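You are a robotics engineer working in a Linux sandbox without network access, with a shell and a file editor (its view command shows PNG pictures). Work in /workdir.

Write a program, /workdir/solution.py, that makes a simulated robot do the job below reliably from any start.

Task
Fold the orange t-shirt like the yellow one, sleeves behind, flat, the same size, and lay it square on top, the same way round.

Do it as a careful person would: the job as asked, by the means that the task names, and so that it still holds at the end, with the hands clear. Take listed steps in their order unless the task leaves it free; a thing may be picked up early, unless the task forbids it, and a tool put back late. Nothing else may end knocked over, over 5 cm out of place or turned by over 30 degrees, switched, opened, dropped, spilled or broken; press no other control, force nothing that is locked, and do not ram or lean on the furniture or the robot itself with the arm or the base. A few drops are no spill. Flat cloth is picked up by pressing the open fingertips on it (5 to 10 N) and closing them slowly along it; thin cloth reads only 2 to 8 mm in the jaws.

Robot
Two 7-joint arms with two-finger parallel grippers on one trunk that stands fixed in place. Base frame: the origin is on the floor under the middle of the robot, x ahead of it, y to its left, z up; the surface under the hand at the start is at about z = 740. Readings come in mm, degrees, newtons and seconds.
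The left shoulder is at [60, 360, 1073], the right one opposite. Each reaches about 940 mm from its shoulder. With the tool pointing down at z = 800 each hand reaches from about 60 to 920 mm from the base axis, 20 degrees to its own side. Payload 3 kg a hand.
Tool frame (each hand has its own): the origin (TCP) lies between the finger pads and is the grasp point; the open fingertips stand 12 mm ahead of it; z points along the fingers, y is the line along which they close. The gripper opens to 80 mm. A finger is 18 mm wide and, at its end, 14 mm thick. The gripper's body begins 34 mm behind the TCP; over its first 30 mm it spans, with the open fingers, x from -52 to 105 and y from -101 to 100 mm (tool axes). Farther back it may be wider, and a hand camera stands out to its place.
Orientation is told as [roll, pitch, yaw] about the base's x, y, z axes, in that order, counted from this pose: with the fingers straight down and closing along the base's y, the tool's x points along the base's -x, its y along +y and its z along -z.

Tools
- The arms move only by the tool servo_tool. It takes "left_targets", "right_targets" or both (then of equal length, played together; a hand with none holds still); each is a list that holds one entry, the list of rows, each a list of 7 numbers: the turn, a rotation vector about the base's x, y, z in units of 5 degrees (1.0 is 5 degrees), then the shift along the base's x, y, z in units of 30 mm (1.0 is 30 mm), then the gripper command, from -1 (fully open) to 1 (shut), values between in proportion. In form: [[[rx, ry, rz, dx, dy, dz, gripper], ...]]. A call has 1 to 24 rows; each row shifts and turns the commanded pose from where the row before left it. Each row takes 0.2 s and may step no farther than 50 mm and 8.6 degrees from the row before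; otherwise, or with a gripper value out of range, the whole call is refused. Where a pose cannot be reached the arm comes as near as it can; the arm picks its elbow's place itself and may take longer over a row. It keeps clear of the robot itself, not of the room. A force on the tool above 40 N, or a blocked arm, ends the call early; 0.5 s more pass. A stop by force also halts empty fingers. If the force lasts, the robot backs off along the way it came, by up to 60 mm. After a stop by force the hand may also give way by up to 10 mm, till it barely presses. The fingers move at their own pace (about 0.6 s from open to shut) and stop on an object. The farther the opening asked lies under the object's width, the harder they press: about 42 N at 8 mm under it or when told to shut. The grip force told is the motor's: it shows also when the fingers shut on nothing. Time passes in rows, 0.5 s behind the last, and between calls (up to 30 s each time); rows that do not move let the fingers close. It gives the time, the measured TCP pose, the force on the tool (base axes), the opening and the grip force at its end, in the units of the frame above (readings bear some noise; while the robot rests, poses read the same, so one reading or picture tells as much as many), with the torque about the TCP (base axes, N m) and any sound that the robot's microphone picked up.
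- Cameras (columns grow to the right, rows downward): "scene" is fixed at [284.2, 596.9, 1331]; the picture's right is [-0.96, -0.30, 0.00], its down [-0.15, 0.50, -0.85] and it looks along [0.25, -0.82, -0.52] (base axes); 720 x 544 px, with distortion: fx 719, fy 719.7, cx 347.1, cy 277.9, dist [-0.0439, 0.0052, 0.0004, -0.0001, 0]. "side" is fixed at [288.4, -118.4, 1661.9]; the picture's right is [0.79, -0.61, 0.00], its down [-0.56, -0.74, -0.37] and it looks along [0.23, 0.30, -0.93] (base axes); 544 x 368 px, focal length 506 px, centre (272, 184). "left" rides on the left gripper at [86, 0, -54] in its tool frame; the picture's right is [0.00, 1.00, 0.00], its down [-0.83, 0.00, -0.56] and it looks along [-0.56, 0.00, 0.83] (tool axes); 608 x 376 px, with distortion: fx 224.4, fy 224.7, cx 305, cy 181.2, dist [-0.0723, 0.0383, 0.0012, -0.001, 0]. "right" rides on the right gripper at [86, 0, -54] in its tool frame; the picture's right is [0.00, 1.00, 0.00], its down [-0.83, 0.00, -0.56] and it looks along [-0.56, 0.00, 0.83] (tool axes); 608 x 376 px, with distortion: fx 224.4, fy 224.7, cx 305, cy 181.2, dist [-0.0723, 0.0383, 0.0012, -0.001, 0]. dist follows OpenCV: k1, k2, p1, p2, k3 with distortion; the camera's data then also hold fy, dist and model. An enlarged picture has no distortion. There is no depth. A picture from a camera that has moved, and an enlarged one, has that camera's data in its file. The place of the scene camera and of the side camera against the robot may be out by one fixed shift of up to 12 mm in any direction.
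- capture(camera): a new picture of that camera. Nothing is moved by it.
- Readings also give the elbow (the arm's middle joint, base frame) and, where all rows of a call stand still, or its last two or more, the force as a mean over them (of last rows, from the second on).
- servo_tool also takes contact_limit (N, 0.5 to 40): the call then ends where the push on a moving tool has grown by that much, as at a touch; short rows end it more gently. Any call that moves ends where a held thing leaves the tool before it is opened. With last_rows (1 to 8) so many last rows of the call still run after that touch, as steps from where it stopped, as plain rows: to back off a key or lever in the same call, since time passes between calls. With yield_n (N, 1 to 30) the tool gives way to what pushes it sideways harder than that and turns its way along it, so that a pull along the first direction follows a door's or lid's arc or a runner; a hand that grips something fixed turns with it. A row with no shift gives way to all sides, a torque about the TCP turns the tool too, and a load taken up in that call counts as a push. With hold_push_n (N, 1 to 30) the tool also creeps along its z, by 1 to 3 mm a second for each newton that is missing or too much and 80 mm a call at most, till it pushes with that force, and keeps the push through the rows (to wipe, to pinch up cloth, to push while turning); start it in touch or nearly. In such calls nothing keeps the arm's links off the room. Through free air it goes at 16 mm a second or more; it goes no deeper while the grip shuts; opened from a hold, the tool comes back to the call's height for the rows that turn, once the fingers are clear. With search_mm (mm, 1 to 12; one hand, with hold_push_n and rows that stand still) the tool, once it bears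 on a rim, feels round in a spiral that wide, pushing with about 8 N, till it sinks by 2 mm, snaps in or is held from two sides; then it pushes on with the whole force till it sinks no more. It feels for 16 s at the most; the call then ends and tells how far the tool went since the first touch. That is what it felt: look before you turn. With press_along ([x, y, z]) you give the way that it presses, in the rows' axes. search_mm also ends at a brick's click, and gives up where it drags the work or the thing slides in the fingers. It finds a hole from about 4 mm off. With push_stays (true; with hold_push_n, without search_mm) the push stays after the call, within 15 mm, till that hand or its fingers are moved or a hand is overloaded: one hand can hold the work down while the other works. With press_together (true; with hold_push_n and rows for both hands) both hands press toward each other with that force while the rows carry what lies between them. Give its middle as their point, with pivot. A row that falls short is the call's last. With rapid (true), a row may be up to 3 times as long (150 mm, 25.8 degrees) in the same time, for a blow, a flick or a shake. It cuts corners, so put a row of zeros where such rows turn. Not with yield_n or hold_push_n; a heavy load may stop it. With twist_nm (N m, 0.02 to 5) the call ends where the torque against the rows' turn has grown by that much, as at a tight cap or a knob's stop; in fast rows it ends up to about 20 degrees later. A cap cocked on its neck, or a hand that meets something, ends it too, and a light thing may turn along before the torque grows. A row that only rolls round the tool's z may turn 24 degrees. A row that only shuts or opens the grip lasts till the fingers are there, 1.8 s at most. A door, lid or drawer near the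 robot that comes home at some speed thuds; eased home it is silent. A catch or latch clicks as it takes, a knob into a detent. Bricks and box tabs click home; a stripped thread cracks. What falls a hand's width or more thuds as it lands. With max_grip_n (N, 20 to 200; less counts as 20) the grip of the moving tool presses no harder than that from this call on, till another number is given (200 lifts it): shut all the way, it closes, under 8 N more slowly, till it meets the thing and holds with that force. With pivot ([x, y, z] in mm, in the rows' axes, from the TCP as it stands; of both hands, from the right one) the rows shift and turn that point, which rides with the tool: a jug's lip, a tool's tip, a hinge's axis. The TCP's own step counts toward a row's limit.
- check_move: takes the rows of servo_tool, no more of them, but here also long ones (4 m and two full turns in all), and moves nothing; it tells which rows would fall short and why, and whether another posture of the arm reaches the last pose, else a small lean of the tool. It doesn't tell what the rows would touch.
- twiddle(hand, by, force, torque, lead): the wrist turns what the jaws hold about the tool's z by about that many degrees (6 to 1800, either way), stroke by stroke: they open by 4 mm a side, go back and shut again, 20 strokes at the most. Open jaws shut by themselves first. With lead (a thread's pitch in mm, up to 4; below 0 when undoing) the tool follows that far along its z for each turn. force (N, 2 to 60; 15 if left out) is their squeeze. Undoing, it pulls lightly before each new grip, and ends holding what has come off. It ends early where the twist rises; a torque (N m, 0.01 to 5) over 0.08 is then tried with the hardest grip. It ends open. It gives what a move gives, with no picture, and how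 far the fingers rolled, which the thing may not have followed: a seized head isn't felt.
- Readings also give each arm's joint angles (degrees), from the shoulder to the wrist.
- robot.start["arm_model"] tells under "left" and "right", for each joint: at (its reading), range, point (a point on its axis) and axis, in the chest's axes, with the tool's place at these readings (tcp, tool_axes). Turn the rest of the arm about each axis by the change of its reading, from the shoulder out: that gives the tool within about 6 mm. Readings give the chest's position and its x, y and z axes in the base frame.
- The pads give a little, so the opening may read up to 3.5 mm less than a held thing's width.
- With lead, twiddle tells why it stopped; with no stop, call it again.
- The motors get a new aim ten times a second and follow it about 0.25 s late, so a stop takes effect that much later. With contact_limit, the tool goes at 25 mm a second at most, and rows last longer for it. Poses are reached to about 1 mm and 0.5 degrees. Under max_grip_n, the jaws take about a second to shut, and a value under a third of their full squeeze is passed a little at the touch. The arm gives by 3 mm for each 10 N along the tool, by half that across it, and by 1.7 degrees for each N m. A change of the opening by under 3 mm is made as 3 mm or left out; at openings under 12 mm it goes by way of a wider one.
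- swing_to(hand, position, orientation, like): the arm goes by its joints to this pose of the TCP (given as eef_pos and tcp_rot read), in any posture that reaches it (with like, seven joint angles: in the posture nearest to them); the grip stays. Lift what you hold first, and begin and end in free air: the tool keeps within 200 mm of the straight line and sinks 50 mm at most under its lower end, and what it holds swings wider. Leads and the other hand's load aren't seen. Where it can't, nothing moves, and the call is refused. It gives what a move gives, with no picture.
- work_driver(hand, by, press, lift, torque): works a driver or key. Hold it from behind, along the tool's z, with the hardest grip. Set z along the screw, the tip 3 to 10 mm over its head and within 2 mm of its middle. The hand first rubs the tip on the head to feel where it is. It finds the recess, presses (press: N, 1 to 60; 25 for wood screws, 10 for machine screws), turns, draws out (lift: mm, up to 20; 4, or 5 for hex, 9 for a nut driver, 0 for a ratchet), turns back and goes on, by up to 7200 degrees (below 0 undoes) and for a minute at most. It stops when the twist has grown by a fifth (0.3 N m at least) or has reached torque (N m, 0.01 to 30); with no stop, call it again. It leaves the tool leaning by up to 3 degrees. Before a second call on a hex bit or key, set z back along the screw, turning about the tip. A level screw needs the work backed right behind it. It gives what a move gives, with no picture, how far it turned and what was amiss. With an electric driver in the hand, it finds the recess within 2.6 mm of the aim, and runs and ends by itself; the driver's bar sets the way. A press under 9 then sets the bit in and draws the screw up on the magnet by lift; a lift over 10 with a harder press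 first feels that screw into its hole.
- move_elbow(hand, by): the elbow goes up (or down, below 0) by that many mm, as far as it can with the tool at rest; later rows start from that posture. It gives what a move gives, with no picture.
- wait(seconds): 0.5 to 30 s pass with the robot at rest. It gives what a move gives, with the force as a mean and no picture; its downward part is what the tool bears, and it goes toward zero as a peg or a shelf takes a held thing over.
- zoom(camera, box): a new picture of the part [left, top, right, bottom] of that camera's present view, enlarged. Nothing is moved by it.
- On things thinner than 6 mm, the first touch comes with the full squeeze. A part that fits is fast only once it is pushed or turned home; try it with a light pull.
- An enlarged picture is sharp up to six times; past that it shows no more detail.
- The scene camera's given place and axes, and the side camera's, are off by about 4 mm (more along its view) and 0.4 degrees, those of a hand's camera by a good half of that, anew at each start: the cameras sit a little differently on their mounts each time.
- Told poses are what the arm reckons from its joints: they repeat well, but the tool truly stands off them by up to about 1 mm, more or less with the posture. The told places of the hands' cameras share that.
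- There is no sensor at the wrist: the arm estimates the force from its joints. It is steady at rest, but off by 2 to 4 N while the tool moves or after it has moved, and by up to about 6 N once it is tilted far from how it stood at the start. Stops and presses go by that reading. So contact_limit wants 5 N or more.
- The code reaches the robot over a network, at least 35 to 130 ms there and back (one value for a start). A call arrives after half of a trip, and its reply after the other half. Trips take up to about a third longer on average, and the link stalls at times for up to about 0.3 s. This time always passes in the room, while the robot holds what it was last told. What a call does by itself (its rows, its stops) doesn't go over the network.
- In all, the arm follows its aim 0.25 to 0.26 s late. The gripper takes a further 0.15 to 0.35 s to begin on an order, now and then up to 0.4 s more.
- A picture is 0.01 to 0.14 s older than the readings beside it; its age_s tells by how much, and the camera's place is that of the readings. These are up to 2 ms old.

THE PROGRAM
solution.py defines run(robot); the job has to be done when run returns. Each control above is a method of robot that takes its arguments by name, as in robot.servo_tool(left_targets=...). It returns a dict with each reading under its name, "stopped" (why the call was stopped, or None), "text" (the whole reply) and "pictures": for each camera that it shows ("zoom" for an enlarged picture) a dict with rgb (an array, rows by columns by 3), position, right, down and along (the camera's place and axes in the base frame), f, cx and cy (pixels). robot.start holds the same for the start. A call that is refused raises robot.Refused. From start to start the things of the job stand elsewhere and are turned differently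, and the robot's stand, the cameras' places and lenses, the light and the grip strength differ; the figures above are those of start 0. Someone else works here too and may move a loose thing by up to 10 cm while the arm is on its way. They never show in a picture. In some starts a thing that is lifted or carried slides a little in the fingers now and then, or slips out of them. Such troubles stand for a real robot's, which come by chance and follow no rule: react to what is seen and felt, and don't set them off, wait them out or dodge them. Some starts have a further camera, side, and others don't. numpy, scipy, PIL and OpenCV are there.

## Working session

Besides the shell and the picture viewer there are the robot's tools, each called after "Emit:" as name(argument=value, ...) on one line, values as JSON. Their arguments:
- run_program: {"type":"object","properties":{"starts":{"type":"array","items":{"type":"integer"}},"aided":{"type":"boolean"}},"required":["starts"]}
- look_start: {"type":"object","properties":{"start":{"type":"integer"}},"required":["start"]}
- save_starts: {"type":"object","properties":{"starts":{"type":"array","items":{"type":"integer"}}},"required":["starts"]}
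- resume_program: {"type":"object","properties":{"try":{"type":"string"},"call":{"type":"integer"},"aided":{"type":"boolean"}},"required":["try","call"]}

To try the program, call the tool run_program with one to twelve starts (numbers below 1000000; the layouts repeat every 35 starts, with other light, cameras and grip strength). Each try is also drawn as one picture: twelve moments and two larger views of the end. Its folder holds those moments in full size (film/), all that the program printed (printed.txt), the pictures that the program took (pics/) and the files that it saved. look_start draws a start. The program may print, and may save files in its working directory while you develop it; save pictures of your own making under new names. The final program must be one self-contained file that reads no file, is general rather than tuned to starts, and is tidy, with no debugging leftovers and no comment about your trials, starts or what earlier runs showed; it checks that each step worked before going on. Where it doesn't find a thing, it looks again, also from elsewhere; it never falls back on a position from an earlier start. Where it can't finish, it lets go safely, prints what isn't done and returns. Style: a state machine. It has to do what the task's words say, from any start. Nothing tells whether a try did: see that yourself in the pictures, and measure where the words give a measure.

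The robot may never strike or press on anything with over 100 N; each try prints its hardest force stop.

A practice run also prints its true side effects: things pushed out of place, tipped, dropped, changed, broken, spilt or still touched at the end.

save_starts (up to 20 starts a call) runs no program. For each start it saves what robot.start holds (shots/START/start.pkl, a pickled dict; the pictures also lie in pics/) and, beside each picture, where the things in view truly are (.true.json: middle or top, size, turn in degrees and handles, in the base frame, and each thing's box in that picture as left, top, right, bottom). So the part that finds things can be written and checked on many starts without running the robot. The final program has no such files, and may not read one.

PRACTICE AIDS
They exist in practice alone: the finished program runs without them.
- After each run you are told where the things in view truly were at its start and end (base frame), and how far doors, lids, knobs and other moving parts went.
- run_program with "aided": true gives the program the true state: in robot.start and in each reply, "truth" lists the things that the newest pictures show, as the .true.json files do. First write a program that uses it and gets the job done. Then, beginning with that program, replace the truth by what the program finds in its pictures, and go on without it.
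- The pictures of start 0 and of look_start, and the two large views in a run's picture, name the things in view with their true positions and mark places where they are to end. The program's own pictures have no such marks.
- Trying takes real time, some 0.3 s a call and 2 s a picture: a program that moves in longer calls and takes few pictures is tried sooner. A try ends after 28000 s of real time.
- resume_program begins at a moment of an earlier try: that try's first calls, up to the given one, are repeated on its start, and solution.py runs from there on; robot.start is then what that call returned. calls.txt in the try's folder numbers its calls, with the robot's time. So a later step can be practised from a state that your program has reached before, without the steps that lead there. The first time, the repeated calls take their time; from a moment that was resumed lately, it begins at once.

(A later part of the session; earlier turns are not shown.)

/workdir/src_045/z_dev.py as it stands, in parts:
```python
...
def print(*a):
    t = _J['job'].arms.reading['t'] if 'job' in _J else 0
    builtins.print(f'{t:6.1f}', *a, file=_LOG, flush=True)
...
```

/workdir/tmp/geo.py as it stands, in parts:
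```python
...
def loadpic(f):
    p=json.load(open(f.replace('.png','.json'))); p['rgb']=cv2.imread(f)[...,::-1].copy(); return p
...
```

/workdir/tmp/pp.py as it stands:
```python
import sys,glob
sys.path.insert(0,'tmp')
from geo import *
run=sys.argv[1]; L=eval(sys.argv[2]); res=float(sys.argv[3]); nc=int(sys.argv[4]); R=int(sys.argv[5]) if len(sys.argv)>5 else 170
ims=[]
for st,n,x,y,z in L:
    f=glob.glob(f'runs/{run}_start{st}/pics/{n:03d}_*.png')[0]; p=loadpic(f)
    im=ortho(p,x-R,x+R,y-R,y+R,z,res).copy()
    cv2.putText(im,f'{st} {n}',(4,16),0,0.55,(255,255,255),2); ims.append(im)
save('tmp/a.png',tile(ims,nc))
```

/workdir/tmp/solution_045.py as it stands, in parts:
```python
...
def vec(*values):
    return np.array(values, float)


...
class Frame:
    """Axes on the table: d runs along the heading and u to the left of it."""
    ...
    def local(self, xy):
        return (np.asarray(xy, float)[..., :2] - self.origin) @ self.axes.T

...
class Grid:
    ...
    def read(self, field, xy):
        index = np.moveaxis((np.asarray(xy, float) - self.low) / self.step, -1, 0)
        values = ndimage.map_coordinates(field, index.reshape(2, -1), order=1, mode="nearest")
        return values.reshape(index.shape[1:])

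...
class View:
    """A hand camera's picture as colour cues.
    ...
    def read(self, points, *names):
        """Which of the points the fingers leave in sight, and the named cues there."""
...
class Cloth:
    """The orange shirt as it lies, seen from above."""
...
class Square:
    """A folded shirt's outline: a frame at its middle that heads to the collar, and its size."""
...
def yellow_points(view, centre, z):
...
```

View /workdir/runs/045_start2513/film.png

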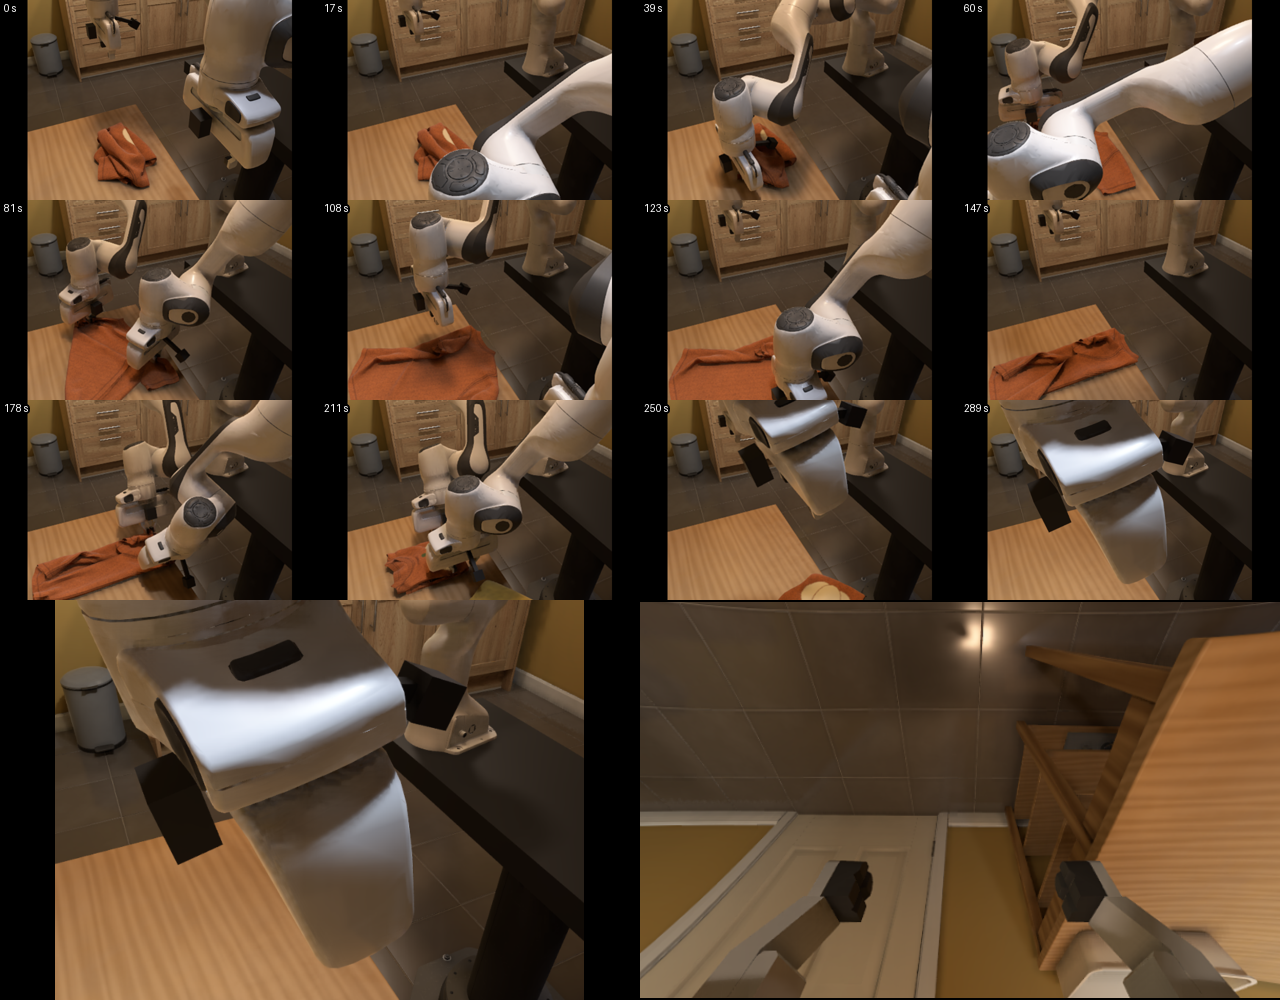

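```bash
cd /workdir && python tmp/pp.py 045 "[(2513,137,620,0,756),(2513,139,635,280,765),(2513,168,635,280,785),(2513,181,635,280,785),(2513,190,718,340,785),(4162,293,480,-50,748),(4162,307,620,-60,756),(4162,309,596,257,765),(4162,330,596,257,785),(4162,346,596,257,785)]" 1.0 5 180; cp tmp/a.png tmp/b.png; python - <<'EOF'
import sys; sys.path.insert(0,'/workdir/tmp')
from geo import *
exec(open('/workdir/tmp/solution_045.py').read())
d='/workdir/runs/045_start2513/pics/'
fs=sorted(glob.glob(d+'*_left.png')); ne=View(loadpic(fs[1])).neutral
print(Square(yellow_points(View(loadpic(glob.glob(d+'02[01]_left.png')[0]),ne),vec(725,339),765)).frame.origin)
for n,c,z in ((129,(725,339),765),(139,(635,280),765)):
    s=Square(yellow_points(View(loadpic(d+f'{n}_left.png'),ne),vec(*c),z)); print(n,s.frame.origin.round(),round(s.frame.heading),round(s.width),round(s.length))
for n,c in ((181,(635,280)),(190,(718,340))):
    v=View(loadpic(d+f'{n}_left.png'),ne); cl=Cloth(v,vec(*c),785); F=Frame(c,36)
    l=F.local(cl.points); y=F.local(cl.pile); y=y[abs(y).max(1)<150]
    for dd in (-80,-40,0,40,80):
        a=l[abs(l[:,1]-dd)<3,0]; b=y[abs(y[:,1]-dd)<3,0]
        print(n,dd,'orange',a.min().round(),a.max().round(),'yellow',b.min(initial=0).round(),b.max(initial=0).round())
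EOF
```

```text
[727.66831138 337.90822473]
129 [729. 336.] 32 186 227
139 [629. 269.] 36 186 226
181 -80 orange -76.0 73.0 yellow 0.0 0.0
181 -40 orange -95.0 71.0 yellow 0.0 0.0
181 0 orange -103.0 72.0 yellow 0.0 0.0
181 40 orange -109.0 67.0 yellow 0.0 81.0
181 80 orange -71.0 70.0 yellow 0.0 0.0
190 -80 orange -77.0 65.0 yellow 0.0 0.0
190 -40 orange -92.0 65.0 yellow 0.0 0.0
190 0 orange -106.0 66.0 yellow 0.0 0.0
190 40 orange -112.0 67.0 yellow 0.0 0.0
190 80 orange -106.0 69.0 yellow 0.0 0.0
```

View /workdir/tmp/b.png

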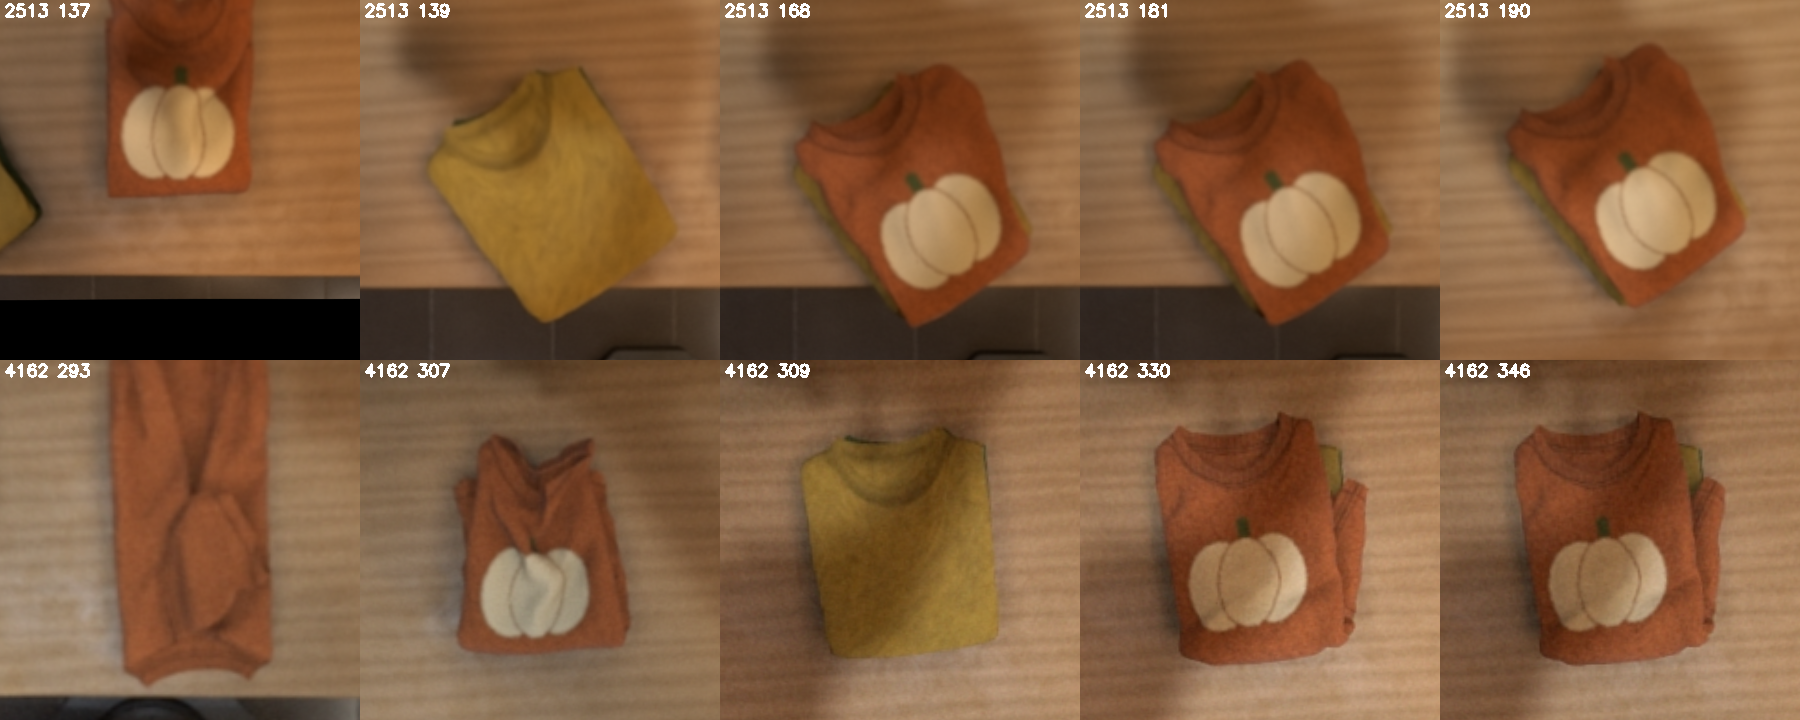

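```bash
cd /workdir && wc -l solution.py src/*.py && cat src/d_job.py
```

```text
  1474 solution.py
   180 src/a_base.py
   278 src/b_vision.py
   340 src/c_motion.py
   676 src/d_job.py
    77 src/z_dev.py
  3025 total


# ---------------------------------------------------------------- the job

class Job:
    """A state machine: each state checks what it is handed and names the next state."""

    ATTEMPTS = 5

    def __init__(self, robot):
        self.arms = Arms(robot)
        self.table = None
        self.pile = None
        self.pile_top = None
        self.shirt_at = None
        self.holder = None
        self.corner_held = False
        self.sleeve_side = 0
        self.hang = None
        self.diagonal = None
        self.frame = None
        self.cloth = None
        self.untouched = True
        self.drawn_out = False
        self.tried = []
        self.guesses = 0
        self.tucks = 0
        self.pile_home = None
        self.folded = set()
        self.bulge = None
        self.nudges = []

    def run(self):
        in_the_air = (self.take_corner, self.change_hands, self.lay_out)
        essential = (self.begin, self.pick_up, self.push_pile_back)
        latest = {self.take_off: 1250, self.pick_up: 1600}
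        state, visits = self.begin, Counter()
        while state is not None:
            name = state.__name__
            visits[name] += 1
            if self.arms.reading["t"] > latest.get(state, np.inf):
                raise Trouble("it did not come out neat in several tries")
            if visits[name] > self.ATTEMPTS * (2 if state in essential else 1):
                if state in essential:
                    raise Trouble(f"{name} keeps failing")
                self.let_go()
                state = self.pick_up
                continue
            print("state:", name)
            try:
                state, done = state(), state
                if done == self.pick_up:
                    visits.clear()
            except Trouble as trouble:
                print("trouble:", trouble)
                self.let_go()
                if isinstance(trouble, Spoilt) or state in in_the_air:
                    state = self.pick_up

    def give_up(self):
        self.let_go()
        if self.pile_is_away():
            with suppress(Trouble, self.arms.robot.Refused):
                self.push_pile(self.pile.frame.local(self.pile_home)[1])

    # ------------------------------------------------------------ looking

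    def survey(self):
        """Maps the table from two heights of view with both hand cameras."""
        for shift in (0, 120, -120):
            views = []
            for x, z, pitch in ((490, 1230, 20), (600, 1250, 0)):
                self.arms.move(Leg({hand: Goal((x, 80 + shift + 190 * SIDE[hand], z), rot(0, pitch), OPEN)
                                    for hand in HANDS}))
                views += [self.arms.view(hand) for hand in HANDS]
            table = Table(views, self.table)
            if len(table.shirt) > 500 and len(table.pile) > 500:
                self.table = table
                self.shirt_at = table.shirt.mean(0)
                if self.pile and np.linalg.norm(table.pile.mean(0) - self.pile.frame.origin) > 30:
                    self.pile.frame = Frame(table.pile.mean(0), self.pile.frame.heading)
                return
            if len(table.shirt) > 500 and self.pile and self.pile.share_of(table.shirt) > 0.4:
                self.shirt_at = table.shirt.mean(0)
                return
        raise Trouble("the shirt and the pile are not both in sight")

    def view_from_above(self, centre, radius, z, hand=None):
        hand = hand or min(HANDS, key=lambda h: span(h, centre))
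        self.arms.move(Leg({hand: overlooking(hand, centre, radius, z), OTHER[hand]: parked(OTHER[hand])}))
        for each in HANDS:
            self.arms.unwind(each)
        return self.arms.view(hand)

    def look(self, radius=280, z=TABLE + 6):
        """The whole shirt from above; where it is not, the table is searched again."""
        for attempt in range(4):
            view = self.view_from_above(self.shirt_at, radius + 25 * attempt, z)
            cloth = Cloth(view, self.shirt_at, z)
            if cloth.area < 12000:
                self.survey()
                continue
            self.shirt_at = cloth.middle()
            if cloth.whole:
                return cloth
        raise Trouble("the shirt is not in sight")

    def measure_pile(self):
        """The yellow shirt's outline; the first time, its height is felt as well."""
        centre = self.table.pile.mean(0) if self.pile is None else self.pile.frame.origin
        for _ in range(4):
            level = TABLE + 30 if self.pile_top is None else self.pile_top - 17
            view = self.view_from_above(centre, 200, level, "left")
            outline = yellow_points(view, centre, level)
            if outline is None:
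                self.survey()
                centre = self.table.pile.mean(0)
                continue
            self.pile = Square(outline)
            centre = self.pile.frame.origin
            if self.pile_top is not None:
                return
            self.arms.move(Leg({"left": Goal(vec(*centre, TABLE + 120), rot(), 40)}))
            height = self.arms.feel("left", TABLE + 10)
            self.pile_top = height if TABLE + 12 < height < TABLE + 100 else None
        raise Trouble("the pile is not in sight")

    # ------------------------------------------------------------ handling

    def is_clear(self, goal):
        """Whether fingers and housing keep off the pile and off tall things at this goal."""
        tips = [(x, side * (goal.opening / 2 + 14), -12) for x in (-9, 9) for side in (1, -1)]
        points = goal.position + goal.rotation.apply(np.vstack([HOUSING, tips]))
        on_pile = (self.pile.outside(points) < 10) & (points[:, 2] < self.pile_top)
        on_tall = (self.table.read("headroom", points) < 15) & (points[:, 2] < TALL)
        return not (on_pile | on_tall).any()

    def pinch_goal(self, hand, place, rotation, opening, top=TABLE + 4):
        """The goal for a pinch at this place, or None where the hand has no room."""
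        goal = pinching(hand, place, rotation, opening, top, self.arms.floor)
        in_reach = overreach(hand, goal.position, goal.rotation) < 8
        return goal if in_reach and self.table.read("inland", place) > 5 and self.is_clear(goal) else None

    def pinch(self, cloth, down):
        """Presses the open fingertips on the cloth at each hand's goal and shuts them."""
        arms = self.arms
        pair = len(down) == 2
        nearest = min(goal.position[0] for goal in down.values())

        def above(height, x=0, apart=0, rows=1):
            return Leg({hand: goal._replace(position=goal.position + (
                pair * max(0, x - nearest), pair * apart * SIDE[hand], height))
                for hand, goal in down.items()}, rows=rows)

        # Near the trunk the hands come in low from in front, or the shoulders wind up.
        idle = {hand: parked(hand) for hand in HANDS if hand not in down}
        arms.move(Leg({**idle, **above(125, 430, 45).goals}))
        for hand in down:
            arms.unwind(hand)
        arms.move(above(70, 380), above(62))
        for hand, goal in down.items():
            if cloth is not None and not cloth.still_at(arms.view(hand), goal.position - (0, 0, 12)):
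                raise Trouble("the shirt is not where it was")
        with suppress(Bump):
            arms.move(above(12), above(-4, rows=3))
        if any(arms.position(hand)[2] > goal.position[2] + 15 for hand, goal in down.items()):
            raise Trouble("something is under the hand")
        arms.pinch_up(down)
        self.check_grip(down)

    def check_grip(self, hands):
        if not all(self.arms.holds(hand) for hand in hands):
            raise Trouble("there is no cloth in the fingers")

    def let_go(self):
        """Puts down on the table whatever is held, and lifts the open hands."""
        arms = self.arms
        arms.floor = TABLE
        holding = [hand for hand in HANDS if arms.holds(hand)]
        try:
            if holding and max(arms.position(hand)[2] for hand in holding) > TABLE + 130:
                place = laying_place(self.table, 0)
                self.shirt_at = place.world((0, -150))
                if len(holding) == 2:
                    half = np.linalg.norm(arms.position("left") - arms.position("right")) / 2
                    legs = [abreast(place, half, d, z, 15) for d, z in ((-280, 1150), (-50, 810))]
                else:
                    hand = holding[0]
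                    arms.unwind(hand)
                    legs = [Leg({OTHER[hand]: parked(OTHER[hand])})]
                    legs += [Leg({hand: Goal(place.at(0, d, z), rot(0, 0, -45 * SIDE[hand]))})
                             for d, z in ((-260, 1150), (-30, 800))]
                arms.move(*legs)
        except Trouble as trouble:
            print("trouble:", trouble)
        try:
            arms.move(grip(HANDS, 50), Leg({hand: Goal(
                vec(*arms.position(hand)[:2], max(arms.position(hand)[2], TABLE + 190))) for hand in HANDS}))
        except Trouble as trouble:
            print("trouble:", trouble)
        for hand in HANDS:
            if arms.position(hand)[2] > TABLE + 110:
                arms.unwind(hand)
            else:
                arms.swing(hand, arms.position(hand) + (120, 30 * SIDE[hand], 170))

    def draw(self, cloth, yoke):
        """Lifts the shirt by its shoulders and draws it toward the robot, flat and face down."""
        arms = self.arms
        half, inset = SHOULDER_GRIP
        down = {}
        for hand in HANDS:
            places = yoke.world([(SIDE[hand] * (half - u), inset + d - u / 2)
                                 for u in (0, 12, 24, 36) for d in range(0, 16, 3)])
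            rotation = rot(0, 0, wrap(yoke.heading) - 90 * SIDE[hand])
            goals = (self.pinch_goal(hand, place, rotation, 44)
                     for place in places[cloth.grid.read(cloth.depth, places) > 6])
            down[hand] = next(filter(None, goals), None)
        if None in down.values():
            raise Spoilt("there is no room for the hands")
        self.pinch(cloth, down)
        half = np.linalg.norm(down["left"].position - down["right"].position) / 2
        # From the second time on, the fingers hold the collar forward so that it does not tuck under.
        lead = 0 if self.frame is None else 20
        self.frame = frame = folding_place(self.table)
        far = max((d for d in range(400, 470, 5) if all(
            span(hand, frame.world((SIDE[hand] * half, d))) < 910 for hand in HANDS)), default=400)
        half = min(half, SHOULDER_GRIP[0]) + 2
        arms.move(arms.raised(HANDS, 150), abreast(frame, half, 230, TABLE + 450),
                  abreast(frame, half, far - 15, TABLE + 450), pause(HANDS, 0.4))
        self.check_grip(HANDS)
        end = inset + 14
        steeply = [(end + 12, 66)] if self.tucks % 2 else []
        way = [((far + end) / 2, 214), *steeply, (end, 28)]
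        arms.move(abreast(frame, half, far, TABLE + 400),
                  *(abreast(frame, half, d, TABLE + z, lead=lead) for d, z in way), grip(HANDS, 36))
        arms.move(arms.raised(HANDS, 90))
        self.shirt_at = frame.world((0, LENGTH / 2))

    def fold_over(self, cloth, side, start, end, opening, height, slant=0.0, back=None):
        """One hand carries a point of the edge over in an arc and smooths it down."""
        frame = self.frame
        hand = HAND_AT[side]
        far = {h: max(span(h, frame.world(start)), span(h, frame.world(end))) for h in HANDS}
        if far[hand] > max(790, far[OTHER[hand]]):
            hand = OTHER[hand]
        shifts = [vec(-side * u, d) for u in range(0, 60, 4) for d in range(-40, 41, 4)]
        for shift in sorted(shifts, key=np.linalg.norm):
            place = frame.world(start + shift)
            outer = frame.world(start + shift + (side * (opening / 2 + 12), 0))
            if cloth.grid.read(cloth.depth, place) < 6 or self.table.read("inland", outer) < -8:
                continue
            goal = self.pinch_goal(hand, place, rot(0, 0, frame.heading + slant), opening)
            if goal:
                break
        else:
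            raise Spoilt("there is no room for the hand")
        start, end = start + shift, end + shift * (-1, 1)
        while span(hand, frame.world(end)) > 866 and end[1] > LENGTH - 70:
            end = end - (0, 2)
        self.pinch(cloth, {hand: goal})
        radius, onward = np.linalg.norm(end - start) / 2, unit(end - start)
        arc = [Goal(frame.at(*(start + (end - start) * (1 - np.cos(angle)) / 2),
                             TABLE + 17 + height * radius * np.sin(angle) + 14 * angle / np.pi),
                    rot(0, 0, frame.heading + slant * (1 - angle / np.pi)))
               for angle in np.radians([45, 90, 135, 180])]
        if end[1] > LENGTH / 2:
            onward = vec(-side, 0)
        stroke = 22
        if back is not None:
            arc += [Goal(frame.at(*(end + back) / 2, TABLE + 50)), Goal(frame.at(*back, TABLE + 36))]
            end, onward, stroke = back, vec(side, 0), 10
        self.arms.move(*(Leg({hand: goal}, 30) for goal in arc), grip([hand], 26),
                       Leg({hand: Goal(frame.at(*(end + stroke * onward), TABLE + 36))}),
                       Leg({hand: Goal(frame.at(*(end + (stroke + 3) * onward), TABLE + 130))}))

    def fold_sleeve(self, cloth, side, points):
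        """The lower sleeve is doubled back, or its weight would drag it out when the packet hangs."""
        start = points[np.argmax(points @ (side, 0.1))] + (-17 * side, 2)
        lower = side < 0
        mirrored = vec(side * self.pile.width - start[0], start[1])
        end = mirrored + ((-17 * side, -10) if lower else (side, -13))
        back = vec(side * 33, end[1] + 9) if lower else None
        self.fold_over(cloth, side, start, end, 44, 0.7, back=back)

    def fold_hem(self, cloth, side, points):
        corner = points[np.argmax(points @ (side, 0.15))]
        slant = np.clip(heading_of((corner[1] - 205, corner[0] - 25 * side)), -30, 30)
        start = corner + Frame((0, 0), slant).world((-14 * side, -16))[::-1]
        end = vec(side * (self.pile.width - HALF_WIDTH + 31), LENGTH - 18)
        self.fold_over(cloth, side, start, end, 40, 0.8, slant)
        self.folded.add(side)

    def pinch_pair(self, cloth, frame, d, half, top, splay):
        """Both hands pinch across the strip or the packet; next to the pile one stands steeper."""
        for leans in ((splay, splay), (14, 26), (26, 14), (4, 26), (26, 4)):
            goals = {hand: abreast(frame, half, d, top, lean).goals[hand] for hand, lean in zip(HANDS, leans)}
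            down = {hand: self.pinch_goal(hand, goal.position[:2], goal.rotation, 44, top)
                    for hand, goal in goals.items()}
            if None not in down.values():
                return self.pinch(cloth, down)
< truncated lines 310-399 >
...> HALF_WIDTH + 40:
                    place = frame.world(tip + (-17 * side, 4))
                    options.append((HAND_AT[side], place, frame.heading + 90 - 30 * side, True))
        if self.drawn_out:
            place, heading = cloth.blunt_end()
            options.append((min(HANDS, key=lambda hand: span(hand, place)), place, heading, True))
        for place, heading in cloth.loose_corners(self.guesses % 2):
            hand = "right" if span("right", place) < max(830, span("left", place)) else "left"
            options.append((hand, place, heading, False))
        for hand, place, heading, known in options:
            goals = [self.pinch_goal(hand, place, rot(0, 0, wrap(heading + turn, 0, 180)), 35)
                     for turn in (0, 20, -20, 45, -45, 90)]
            tried = sum(np.linalg.norm(place - other) < 20 for other in self.tried)
            if any(goals) and tried < 2:
                break
        else:
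            raise Trouble("there is no corner to take")
        self.tried.append(place)
        self.pinch(cloth, {hand: next(filter(None, goals))})
        self.tried, self.drawn_out = [], False
        self.guesses += not (known or self.untouched)
        self.holder, self.corner_held = hand, known or self.untouched
        self.sleeve_side = SIDE[hand] if self.corner_held else 0
        self.untouched = False
        self.arms.move(self.arms.raised([hand], 100), Leg({hand: Goal(rotation=rot())}))
        return self.take_corner

    def take_corner(self):
        """The free hand takes the lowest tip of the hanging shirt."""
        arms, holder, taker = self.arms, self.holder, OTHER[self.holder]
        self.hang = hanging_place(self.table)
        poses = watching(taker, self.hang)
        approach = poses[-1][0]
        for turn, plumb in ((180, 0.4), (125, 0.0), (70, 0.0)):
            held = Goal(vec(*self.hang, TABLE + 650), rot(0, 0, approach + turn * SIDE[taker]))
            arms.move(Leg({holder: held, taker: poses[0][1]}), pause(HANDS, 1.6))
            views = []
            for _, pose in poses:
                arms.move(Leg({taker: pose}))
                views.append(arms.view(taker))
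            self.check_grip([holder])
            tip = lowest_tip(views, arms.position(holder), plumb)
            self.diagonal = arms.position(holder)[2] - tip[2]
            rotation = rot(0, -70, approach)
            ahead, place = rotation.apply([0, 0, -1]), tip + (0, 0, 16)
            arms.move(Leg({taker: Goal(place - 110 * ahead, rotation)}),
                      Leg({taker: Goal(place + 5 * ahead)}, 30), grip([taker], SHUT))
            if arms.holds(taker):
                across = self.corner_held and DIAGONAL[0] < self.diagonal < DIAGONAL[1]
                return self.lay_out if across else self.change_hands
            arms.move(grip([taker], OPEN), Leg({taker: Goal(place - 130 * ahead)}))
        raise Trouble("the hanging tip was missed")

    def change_hands(self):
        """Leaves the shirt to the hand that took its lowest tip, which is surely a corner."""
        arms, holder = self.arms, self.holder
        half = np.clip(self.diagonal / 2 - 40, 90, 200)
        arms.move(abreast(Frame(self.hang, 0), half, 0, TABLE + 420))
        self.check_grip(HANDS)
        outward = arms.aim[holder].position + (0, 120 * SIDE[holder], 40)
        arms.move(grip([holder], OPEN), Leg({holder: Goal(outward)}))
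        self.holder, self.corner_held, self.sleeve_side = OTHER[holder], True, 0
        return self.take_corner

    def lay_out(self):
        """Draws the shirt out by its diagonal and lays it down with the shoulders free."""
        arms = self.arms
        half = (self.diagonal - 15) / 2
        place = laying_place(self.table, self.sleeve_side)
        end = abreast(place, half - 2, 0, TABLE + 30)
        for hand, goal in end.goals.items():
            if self.table.read("room", goal.position) < 130:
                end.goals[hand] = goal._replace(position=vec(*goal.position[:2], self.pile_top + 28))
        arms.move(abreast(place, half - 32, -260, TABLE + 390), abreast(place, half, -340, TABLE + 330))
        self.check_grip(HANDS)
        arms.move(end, grip(HANDS, 36))
        arms.move(arms.raised(HANDS, 90))
        self.shirt_at, self.drawn_out = place.world((0, -130)), not self.sleeve_side
        # A sleeve that was caught in the air is twisted, and would spoil the hold on its shoulder.
        return self.draw_flat if self.sleeve_side else self.pick_up

    def draw_flat(self):
        """Finds the shoulders of the shirt that was laid out, and draws it flat by them."""
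        self.survey()
        cloth = self.look()
        yoke, _, misfit = cloth.find(YOKE)
        if cloth.face_up or misfit > 4.5 or abs(wrap(yoke.heading)) > 75:
            return self.pick_up
        self.draw(cloth, yoke)
        return self.check_flat

    def check_flat(self):
        """The body has to lie flat and face down, and the collar may not be tucked under."""
        cloth = self.look()
        frame = cloth.lies_flat(self.frame)
        if frame is None:
            return self.pick_up
        if not cloth.collar_lies_out(frame, self.table):
            self.tucks += 1
            return self.pick_up
        self.frame, self.cloth, self.folded, self.tucks = frame, cloth, set(), 0
        return self.fold_sides

    def fold_sides(self):
        """Folds the sleeves onto the back, then the hem corners, till a strip is left."""
        for _ in range(9):
            cloth, self.cloth = self.cloth or self.look(), None
            local = self.frame.local(cloth.points)
            upper, lower = local[local[:, 1] < 225], local[local[:, 1] > 260]
            if cloth.face_up or min(len(upper), len(lower)) < 4000:
                return self.pick_up
            folds = [(fold, side, points)
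                     for fold, points, spare in ((self.fold_sleeve, upper, 60), (self.fold_hem, lower, 20))
                     for side in (-1, 1)
                     if (side * points[:, 0]).max() > self.pile.width / 2 + spare
                     or (fold == self.fold_hem and side not in self.folded)]
            if not folds:
                self.cloth = cloth
                return self.turn_over
            fold, side, points = folds[0]
            fold(cloth, side, points)
        return self.pick_up

    def turn_over(self):
        """Both hands bring the collar end over onto the hem, so that the front comes on top."""
        arms = self.arms
        cloth, self.cloth = self.cloth or self.look(), None
        box, width, length = box_of(cloth.points, self.frame.heading)
        if length < 0.7 * LENGTH:
            return self.carry
        if length > LENGTH + 35 or abs(width - self.pile.width) > 30 or cloth.area < 0.81 * width * length:
            raise Spoilt("the strip is out of shape")
        local = box.local(cloth.points)
        collar, hem = (box.world(((band[:, 0].min() + band[:, 0].max()) / 2, d))
                       for d in (45 - length / 2, length / 2 - 70)
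                       for band in [local[abs(local[:, 1] - d) < 20]])
        frame, half, splay = Frame(collar, heading_of(hem - collar)).moved(d=-45), 68, SPLAY + 3
        on_table = next((d for d in range(28, 80, 2) if self.table.read(
            "inland", frame.world([(-half, d), (half, d)])).min() > 18), 80)
        off_shoulders = next((d for d in range(28, 64, 2) if all(
            span(hand, frame.world((SIDE[hand] * half, d))) > 305 for hand in HANDS)), 64)
        inset = max(on_table, off_shoulders)

        def landing(pull):
            """Where the hands let go; a pull takes up slack, which has to be made good."""
            return 2 * self.pile.length - inset - 41 - pull + min(pull, 24)

        def across(d, z, opening=None, step=49.0, apart=0, lean=0):
            return abreast(frame, half + apart, d, TABLE + z, splay + lean, opening, step)

        def fits(d, z):
            return all(self.is_clear(goal) and span(hand, goal.position) < 828
                       for hand, goal in across(d, z, 30).goals.items())

        # Drawing the strip toward the robot keeps the hem in reach and the hands off the pile.
        pulls = [0] + [pull for pull in range(30, 240, 10) if frame.world((0, inset - pull))[0] > 250]
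        pull = next((pull for pull in pulls if fits(landing(pull) + 60, 35)), min(pulls[-1], 60))
        start, end = inset - pull, landing(pull)
        rise = next((rise for rise in range(0, 40, 4) if fits(end + 35, 35 + rise)), 0)
        onward = next((d for d in (60, 50, 40) if fits(end + d, 40 + rise)), 35)
        self.pinch_pair(cloth, frame, inset, half - 1, TABLE + 8, splay)
        radius = (end - start) / 2
        # Leaning farther on the way keeps the wrists from bending backward.
        legs = [across(start, 40, step=40, lean=7)] if pull else []
        legs += [across(start + radius * (1 - np.cos(angle)),
                        25 + 0.8 * radius * np.sin(angle) + (10 + rise) * angle / np.pi, lean=lean)
                 for angle, lean in zip(np.radians([60, 120, 180]), (13, 13, 0))]
        arms.move(*legs, grip(HANDS, 30), across(end + onward, 40 + rise, step=25),
                  across(end + onward, 140, apart=60), ease=True)
        self.shirt_at = frame.world((0, end - 60))
        return self.carry

    def carry(self):
        """Lays the packet on the pile; a pile that the right hand cannot span is drawn near."""
        cloth = self.look(200, TABLE + 14)
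        packet, self.nudges = Packet(cloth, self.frame.heading), []
        if self.pile.share_of(cloth.points) > 0.45:
            return self.smooth
        if not packet.matches(self.pile, 40):
            return self.pick_up
        self.measure_pile()
        pile = self.pile.frame
        if (touchdown(pile) < 65 and self.pile_home is None
                and span("left", pile.world((0, self.pile.length / 2 + 27))) < 830):
            return self.draw_pile_near
        self.transfer(cloth, packet)
        return self.smooth

    def draw_pile_near(self):
        """If a short way will nearly do, the pile is drawn no farther than it may stay."""
        self.pile_home = self.pile.frame.origin
        wanted = 80 - touchdown(self.pile.frame)
        self.push_pile(-(min(wanted, 140) if wanted > 50 else min(wanted, 34)))
        return self.carry

    def smooth(self):
        """Pats the packet down from its fold toward its collar."""
        arms, frame, top = self.arms, self.pile.frame, self.pile_top

        def tips(d, height, step=48.0):
            return Leg({"left": pinching("left", frame.world((0, d)), rot(0, 0, frame.heading), 60,
                                         top + height, top + 30)}, step)

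        arms.move(Leg({"right": parked("right"), **tips(-80, 120).goals}))
        arms.unwind("left")
        with suppress(Bump):
            arms.move(*(leg for d in (-80, -40, 0, 40)
                        for leg in (tips(d, 62), tips(d, 18, 15), tips(d, 62))))
        arms.move(arms.raised(["left"], 70))
        return self.check_pile

    def check_pile(self):
        """The packet has to cover the pile squarely, collar up, with nothing sticking out."""
        pile = self.pile
        cloth = self.look(200, self.pile_top + 12)
        packet = Packet(cloth, pile.frame.heading)
        local, aside = pile.frame.local(cloth.points), pile.outside(cloth.pile)
        beyond = np.concatenate([local.max(0), -local.min(0)]) - np.tile((pile.width, pile.length), 2) / 2
        in_place = np.count_nonzero((aside > 25) & (aside < 60)) < 300 and beyond.min() > -22
        self.bulge = packet.bulge(pile)
        print("edges beyond the pile's:", beyond.round())
        if in_place and packet.face_up and packet.collar_in_middle():
            if 9 < self.bulge.excess < 45 and len(self.nudges) < 3:
                return self.square_up
            if (packet.matches(pile, 23) and abs(packet.frame.heading - pile.frame.heading) < 7
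                    and beyond.max() < 14.5 and self.bulge.excess < 13):
                return self.push_pile_back
        self.cloth = cloth
        return self.take_off

    def square_up(self):
        """Two fingertips scoop in what stands out at a side of the packet, each time farther."""
        arms, pile, (excess, side, line, d) = self.arms, self.pile, self.bulge
        rotation = rot(0, -12 * side, pile.frame.heading - 90)

        def tips(u, height, step=48.0):
            place = pile.frame.world((side * u, np.clip(d, -70, 70)))
            return Leg({"left": pinching("left", place, rotation, 40, self.pile_top + height, TABLE)}, step)

        rim, inside = pile.width / 2 + 13, line + 3 - 6 * self.nudges.count(side)
        self.nudges.append(side)
        outside = max(line + excess + 23, rim + 3)
        start = tips(outside, -8, 24).goals["left"]
        if overreach("left", start.position, start.rotation) < 8:
            arms.move(tips(outside, 120))
            arms.unwind("left")
            with suppress(Bump):
                arms.move(tips(outside, 40), tips(outside, -8, 24), tips(rim, 0, 8), tips(inside, 2, 6))
            arms.move(tips(line + 16, 10), tips(line + 20, 130))
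        return self.check_pile

    def take_off(self):
        """Takes a badly laid packet off the pile by its shoulder, to be folded anew."""
        cloth, self.cloth = self.cloth or self.look(200, self.pile_top + 12), None
        if self.pile.share_of(cloth.points) < 0.3:
            return self.pick_up
        places = cloth.grid.xy[cloth.depth > min(26, cloth.depth.max() - 1)]
        amiss = np.maximum(span("left", places) - 820, 0) + np.maximum(self.pile.outside(places) + 15, 0)
        place = places[np.argmax(self.pile.frame.local(places) @ (0.5, 1) - 3 * amiss)]
        rotation = rot(0, 0, self.pile.frame.heading)
        self.pinch(cloth, {"left": pinching("left", place, rotation, 40, self.pile_top + 14, self.pile_top)})
        self.holder, self.corner_held, self.sleeve_side = "left", False, 0
        self.arms.move(self.arms.raised(["left"], 300))
        return self.take_corner

    def push_pile_back(self):
        """Pushes a pile that was drawn near back to its place; the packet shows how far it went."""
        if not self.pile_is_away():
            return None
        frame = self.pile.frame
        before = self.look(200, self.pile_top + 12).middle()
        self.push_pile(frame.local(self.pile_home)[1])
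        self.shirt_at = self.pile.frame.origin
        went = self.look(200, self.pile_top + 12).middle() - before
        self.pile.frame = Frame(frame.origin + went, frame.heading)
        return self.push_pile_back


def run(robot):
    job = Job(robot)
    try:
        job.run()
        print("The orange t-shirt lies folded on the pile.")
    except (Trouble, robot.Refused) as trouble:
        job.give_up()
        print("Not done: the orange t-shirt does not lie neatly folded on the pile;", trouble)
```

```bash
cd /workdir && sed -n 305,402p src/d_job.py
```

```text
        """Takes the packet by its fold and draws it onto the pile from the far side."""
        arms, target, top, inset = self.arms, self.pile.frame, self.pile_top, 14
        frame = packet.frame.moved(d=-packet.length / 2)
        local = frame.local(cloth.points)
        fold = local[local[:, 1] < 45, 0]
        frame = frame.moved(u=(fold.min() + fold.max()) / 2)
        half = np.clip(np.ptp(fold) / 2 - 8, 66, 75)
        splay = SPLAY + 0.45 * (75 - half)
        self.pinch_pair(cloth, frame, inset, half - 2, TABLE + 16, splay)
        high = top + self.pile.length + 4
        # Rucks and folded tips come out as the packet hangs, so its own length counts only in part.
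        length = 0.4 * packet.length + 0.6 * self.pile.length
        far, end = touchdown(target), inset + 17 - length / 2
        arms.move(abreast(frame, half, inset + 25, TABLE + 120, splay),
                  abreast(frame, half, inset + 130, high + 25, splay))
        arms.floor = top
        arms.move(abreast(target, half, far - 40, high + 15, splay),
                  abreast(target, half, far, high - 2, splay), pause(HANDS, 0.6))
        self.check_grip(HANDS)
        arms.move(abreast(target, half, end + 8, top + 44, splay, step=30),
                  abreast(target, half, end, top + 34, splay), grip(HANDS, 30))
        arms.move(arms.raised(HANDS, 70))
        arms.floor = TABLE
        arms.move(Leg({"right": Goal(arms.aim["right"].position + (0, -200, 80))}))
        self.shirt_at = target.origin

    def push_pile(self, by):
        """Open fingers push the pile along itself by its lowest shirt.

        On the way out the packet lies on the pile. The hand then leans away from it, and the
        fingertips skim the table, or they would ride up on the shirt's round edge.
        """
        arms, frame, way = self.arms, self.pile.frame, np.sign(by)
        edge = self.pile.length / 2 + 8
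        hand, lean, low = "left", 0, 8
        if by > 0:
            in_reach = span("right", frame.world((0, by - edge))) < 860
            hand, lean, low = ("right", 22, 1.5) if in_reach else ("left", 12, 1.5)

        def tips(travel, height, step=48.0):
            place = frame.world((0, way * (travel - edge)))
            return Leg({hand: pinching(hand, place, rot(0, -lean, frame.heading), OPEN,
                                       TABLE + height, TABLE - 5)}, step)

        arms.move(Leg({OTHER[hand]: parked(OTHER[hand])}), tips(20, 170))
        arms.unwind(hand, always=by > 0)
        arms.move(tips(-20, 110), tips(-20, 20))
        for _ in range(5):
            travel = way * frame.local(arms.position(hand))[1] + edge
            with suppress(Bump):
                arms.move(tips(max(travel - 5, -20), low, 8), tips(abs(by), low, 6))
                break
        arms.move(tips(abs(by) - 25, 16, 25), tips(abs(by) - 30, 160))
        self.pile.frame = frame.moved(d=by)

    def pile_is_away(self):
        return self.pile_home is not None and self.pile.frame.local(self.pile_home)[1] > 42

    # ------------------------------------------------------------ states

    def begin(self):
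        self.arms.move(Leg({hand: Goal((540, 260 * SIDE[hand], 1150), rot(0, 10), OPEN) for hand in HANDS}))
        for hand in HANDS:
            self.arms.unwind(hand, always=True)
        self.survey()
        self.measure_pile()
        return self.pick_up

    def pick_up(self):
        """Lifts the shirt by a sleeve if one can be told, else by a corner that stands out."""
        if not self.untouched:
            self.survey()
        cloth = self.look(210 if self.untouched else 280, TABLE + 8)
        if self.pile.share_of(cloth.points) > 0.45:
            return self.take_off
        options = []
        for frame, side, misfit in (cloth.find(YOKE), cloth.find(FLANK)):
            place = frame.world((side * SLEEVE_GRIP[0], SLEEVE_GRIP[1]))
            if misfit < 4 and cloth.grid.read(cloth.depth, place) > 4:
                hand = HAND_AT[-side if cloth.face_up else side]
                options.append((hand, place, frame.heading + 90 - 30 * side, True))
        frame = self.frame and cloth.lies_flat(self.frame)
        if frame:
            local = frame.local(cloth.points)
            for tip in sorted(local[[local[:, 0].argmax(), local[:, 0].argmin()]], key=lambda p: -abs(p[0])):
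                side = int(np.sign(tip[0]))
                if abs(tip[0]) > HALF_WIDTH + 40:
                    place = frame.world(tip + (-17 * side, 4))
                    options.append((HAND_AT[side], place, frame.heading + 90 - 30 * side, True))
        if self.drawn_out:
            place, heading = cloth.blunt_end()
            options.append((min(HANDS, key=lambda hand: span(hand, place)), place, heading, True))
        for place, heading in cloth.loose_corners(self.guesses % 2):
            hand = "right" if span("right", place) < max(830, span("left", place)) else "left"
            options.append((hand, place, heading, False))
        for hand, place, heading, known in options:
            goals = [self.pinch_goal(hand, place, rot(0, 0, wrap(heading + turn, 0, 180)), 35)
                     for turn in (0, 20, -20, 45, -45, 90)]
```

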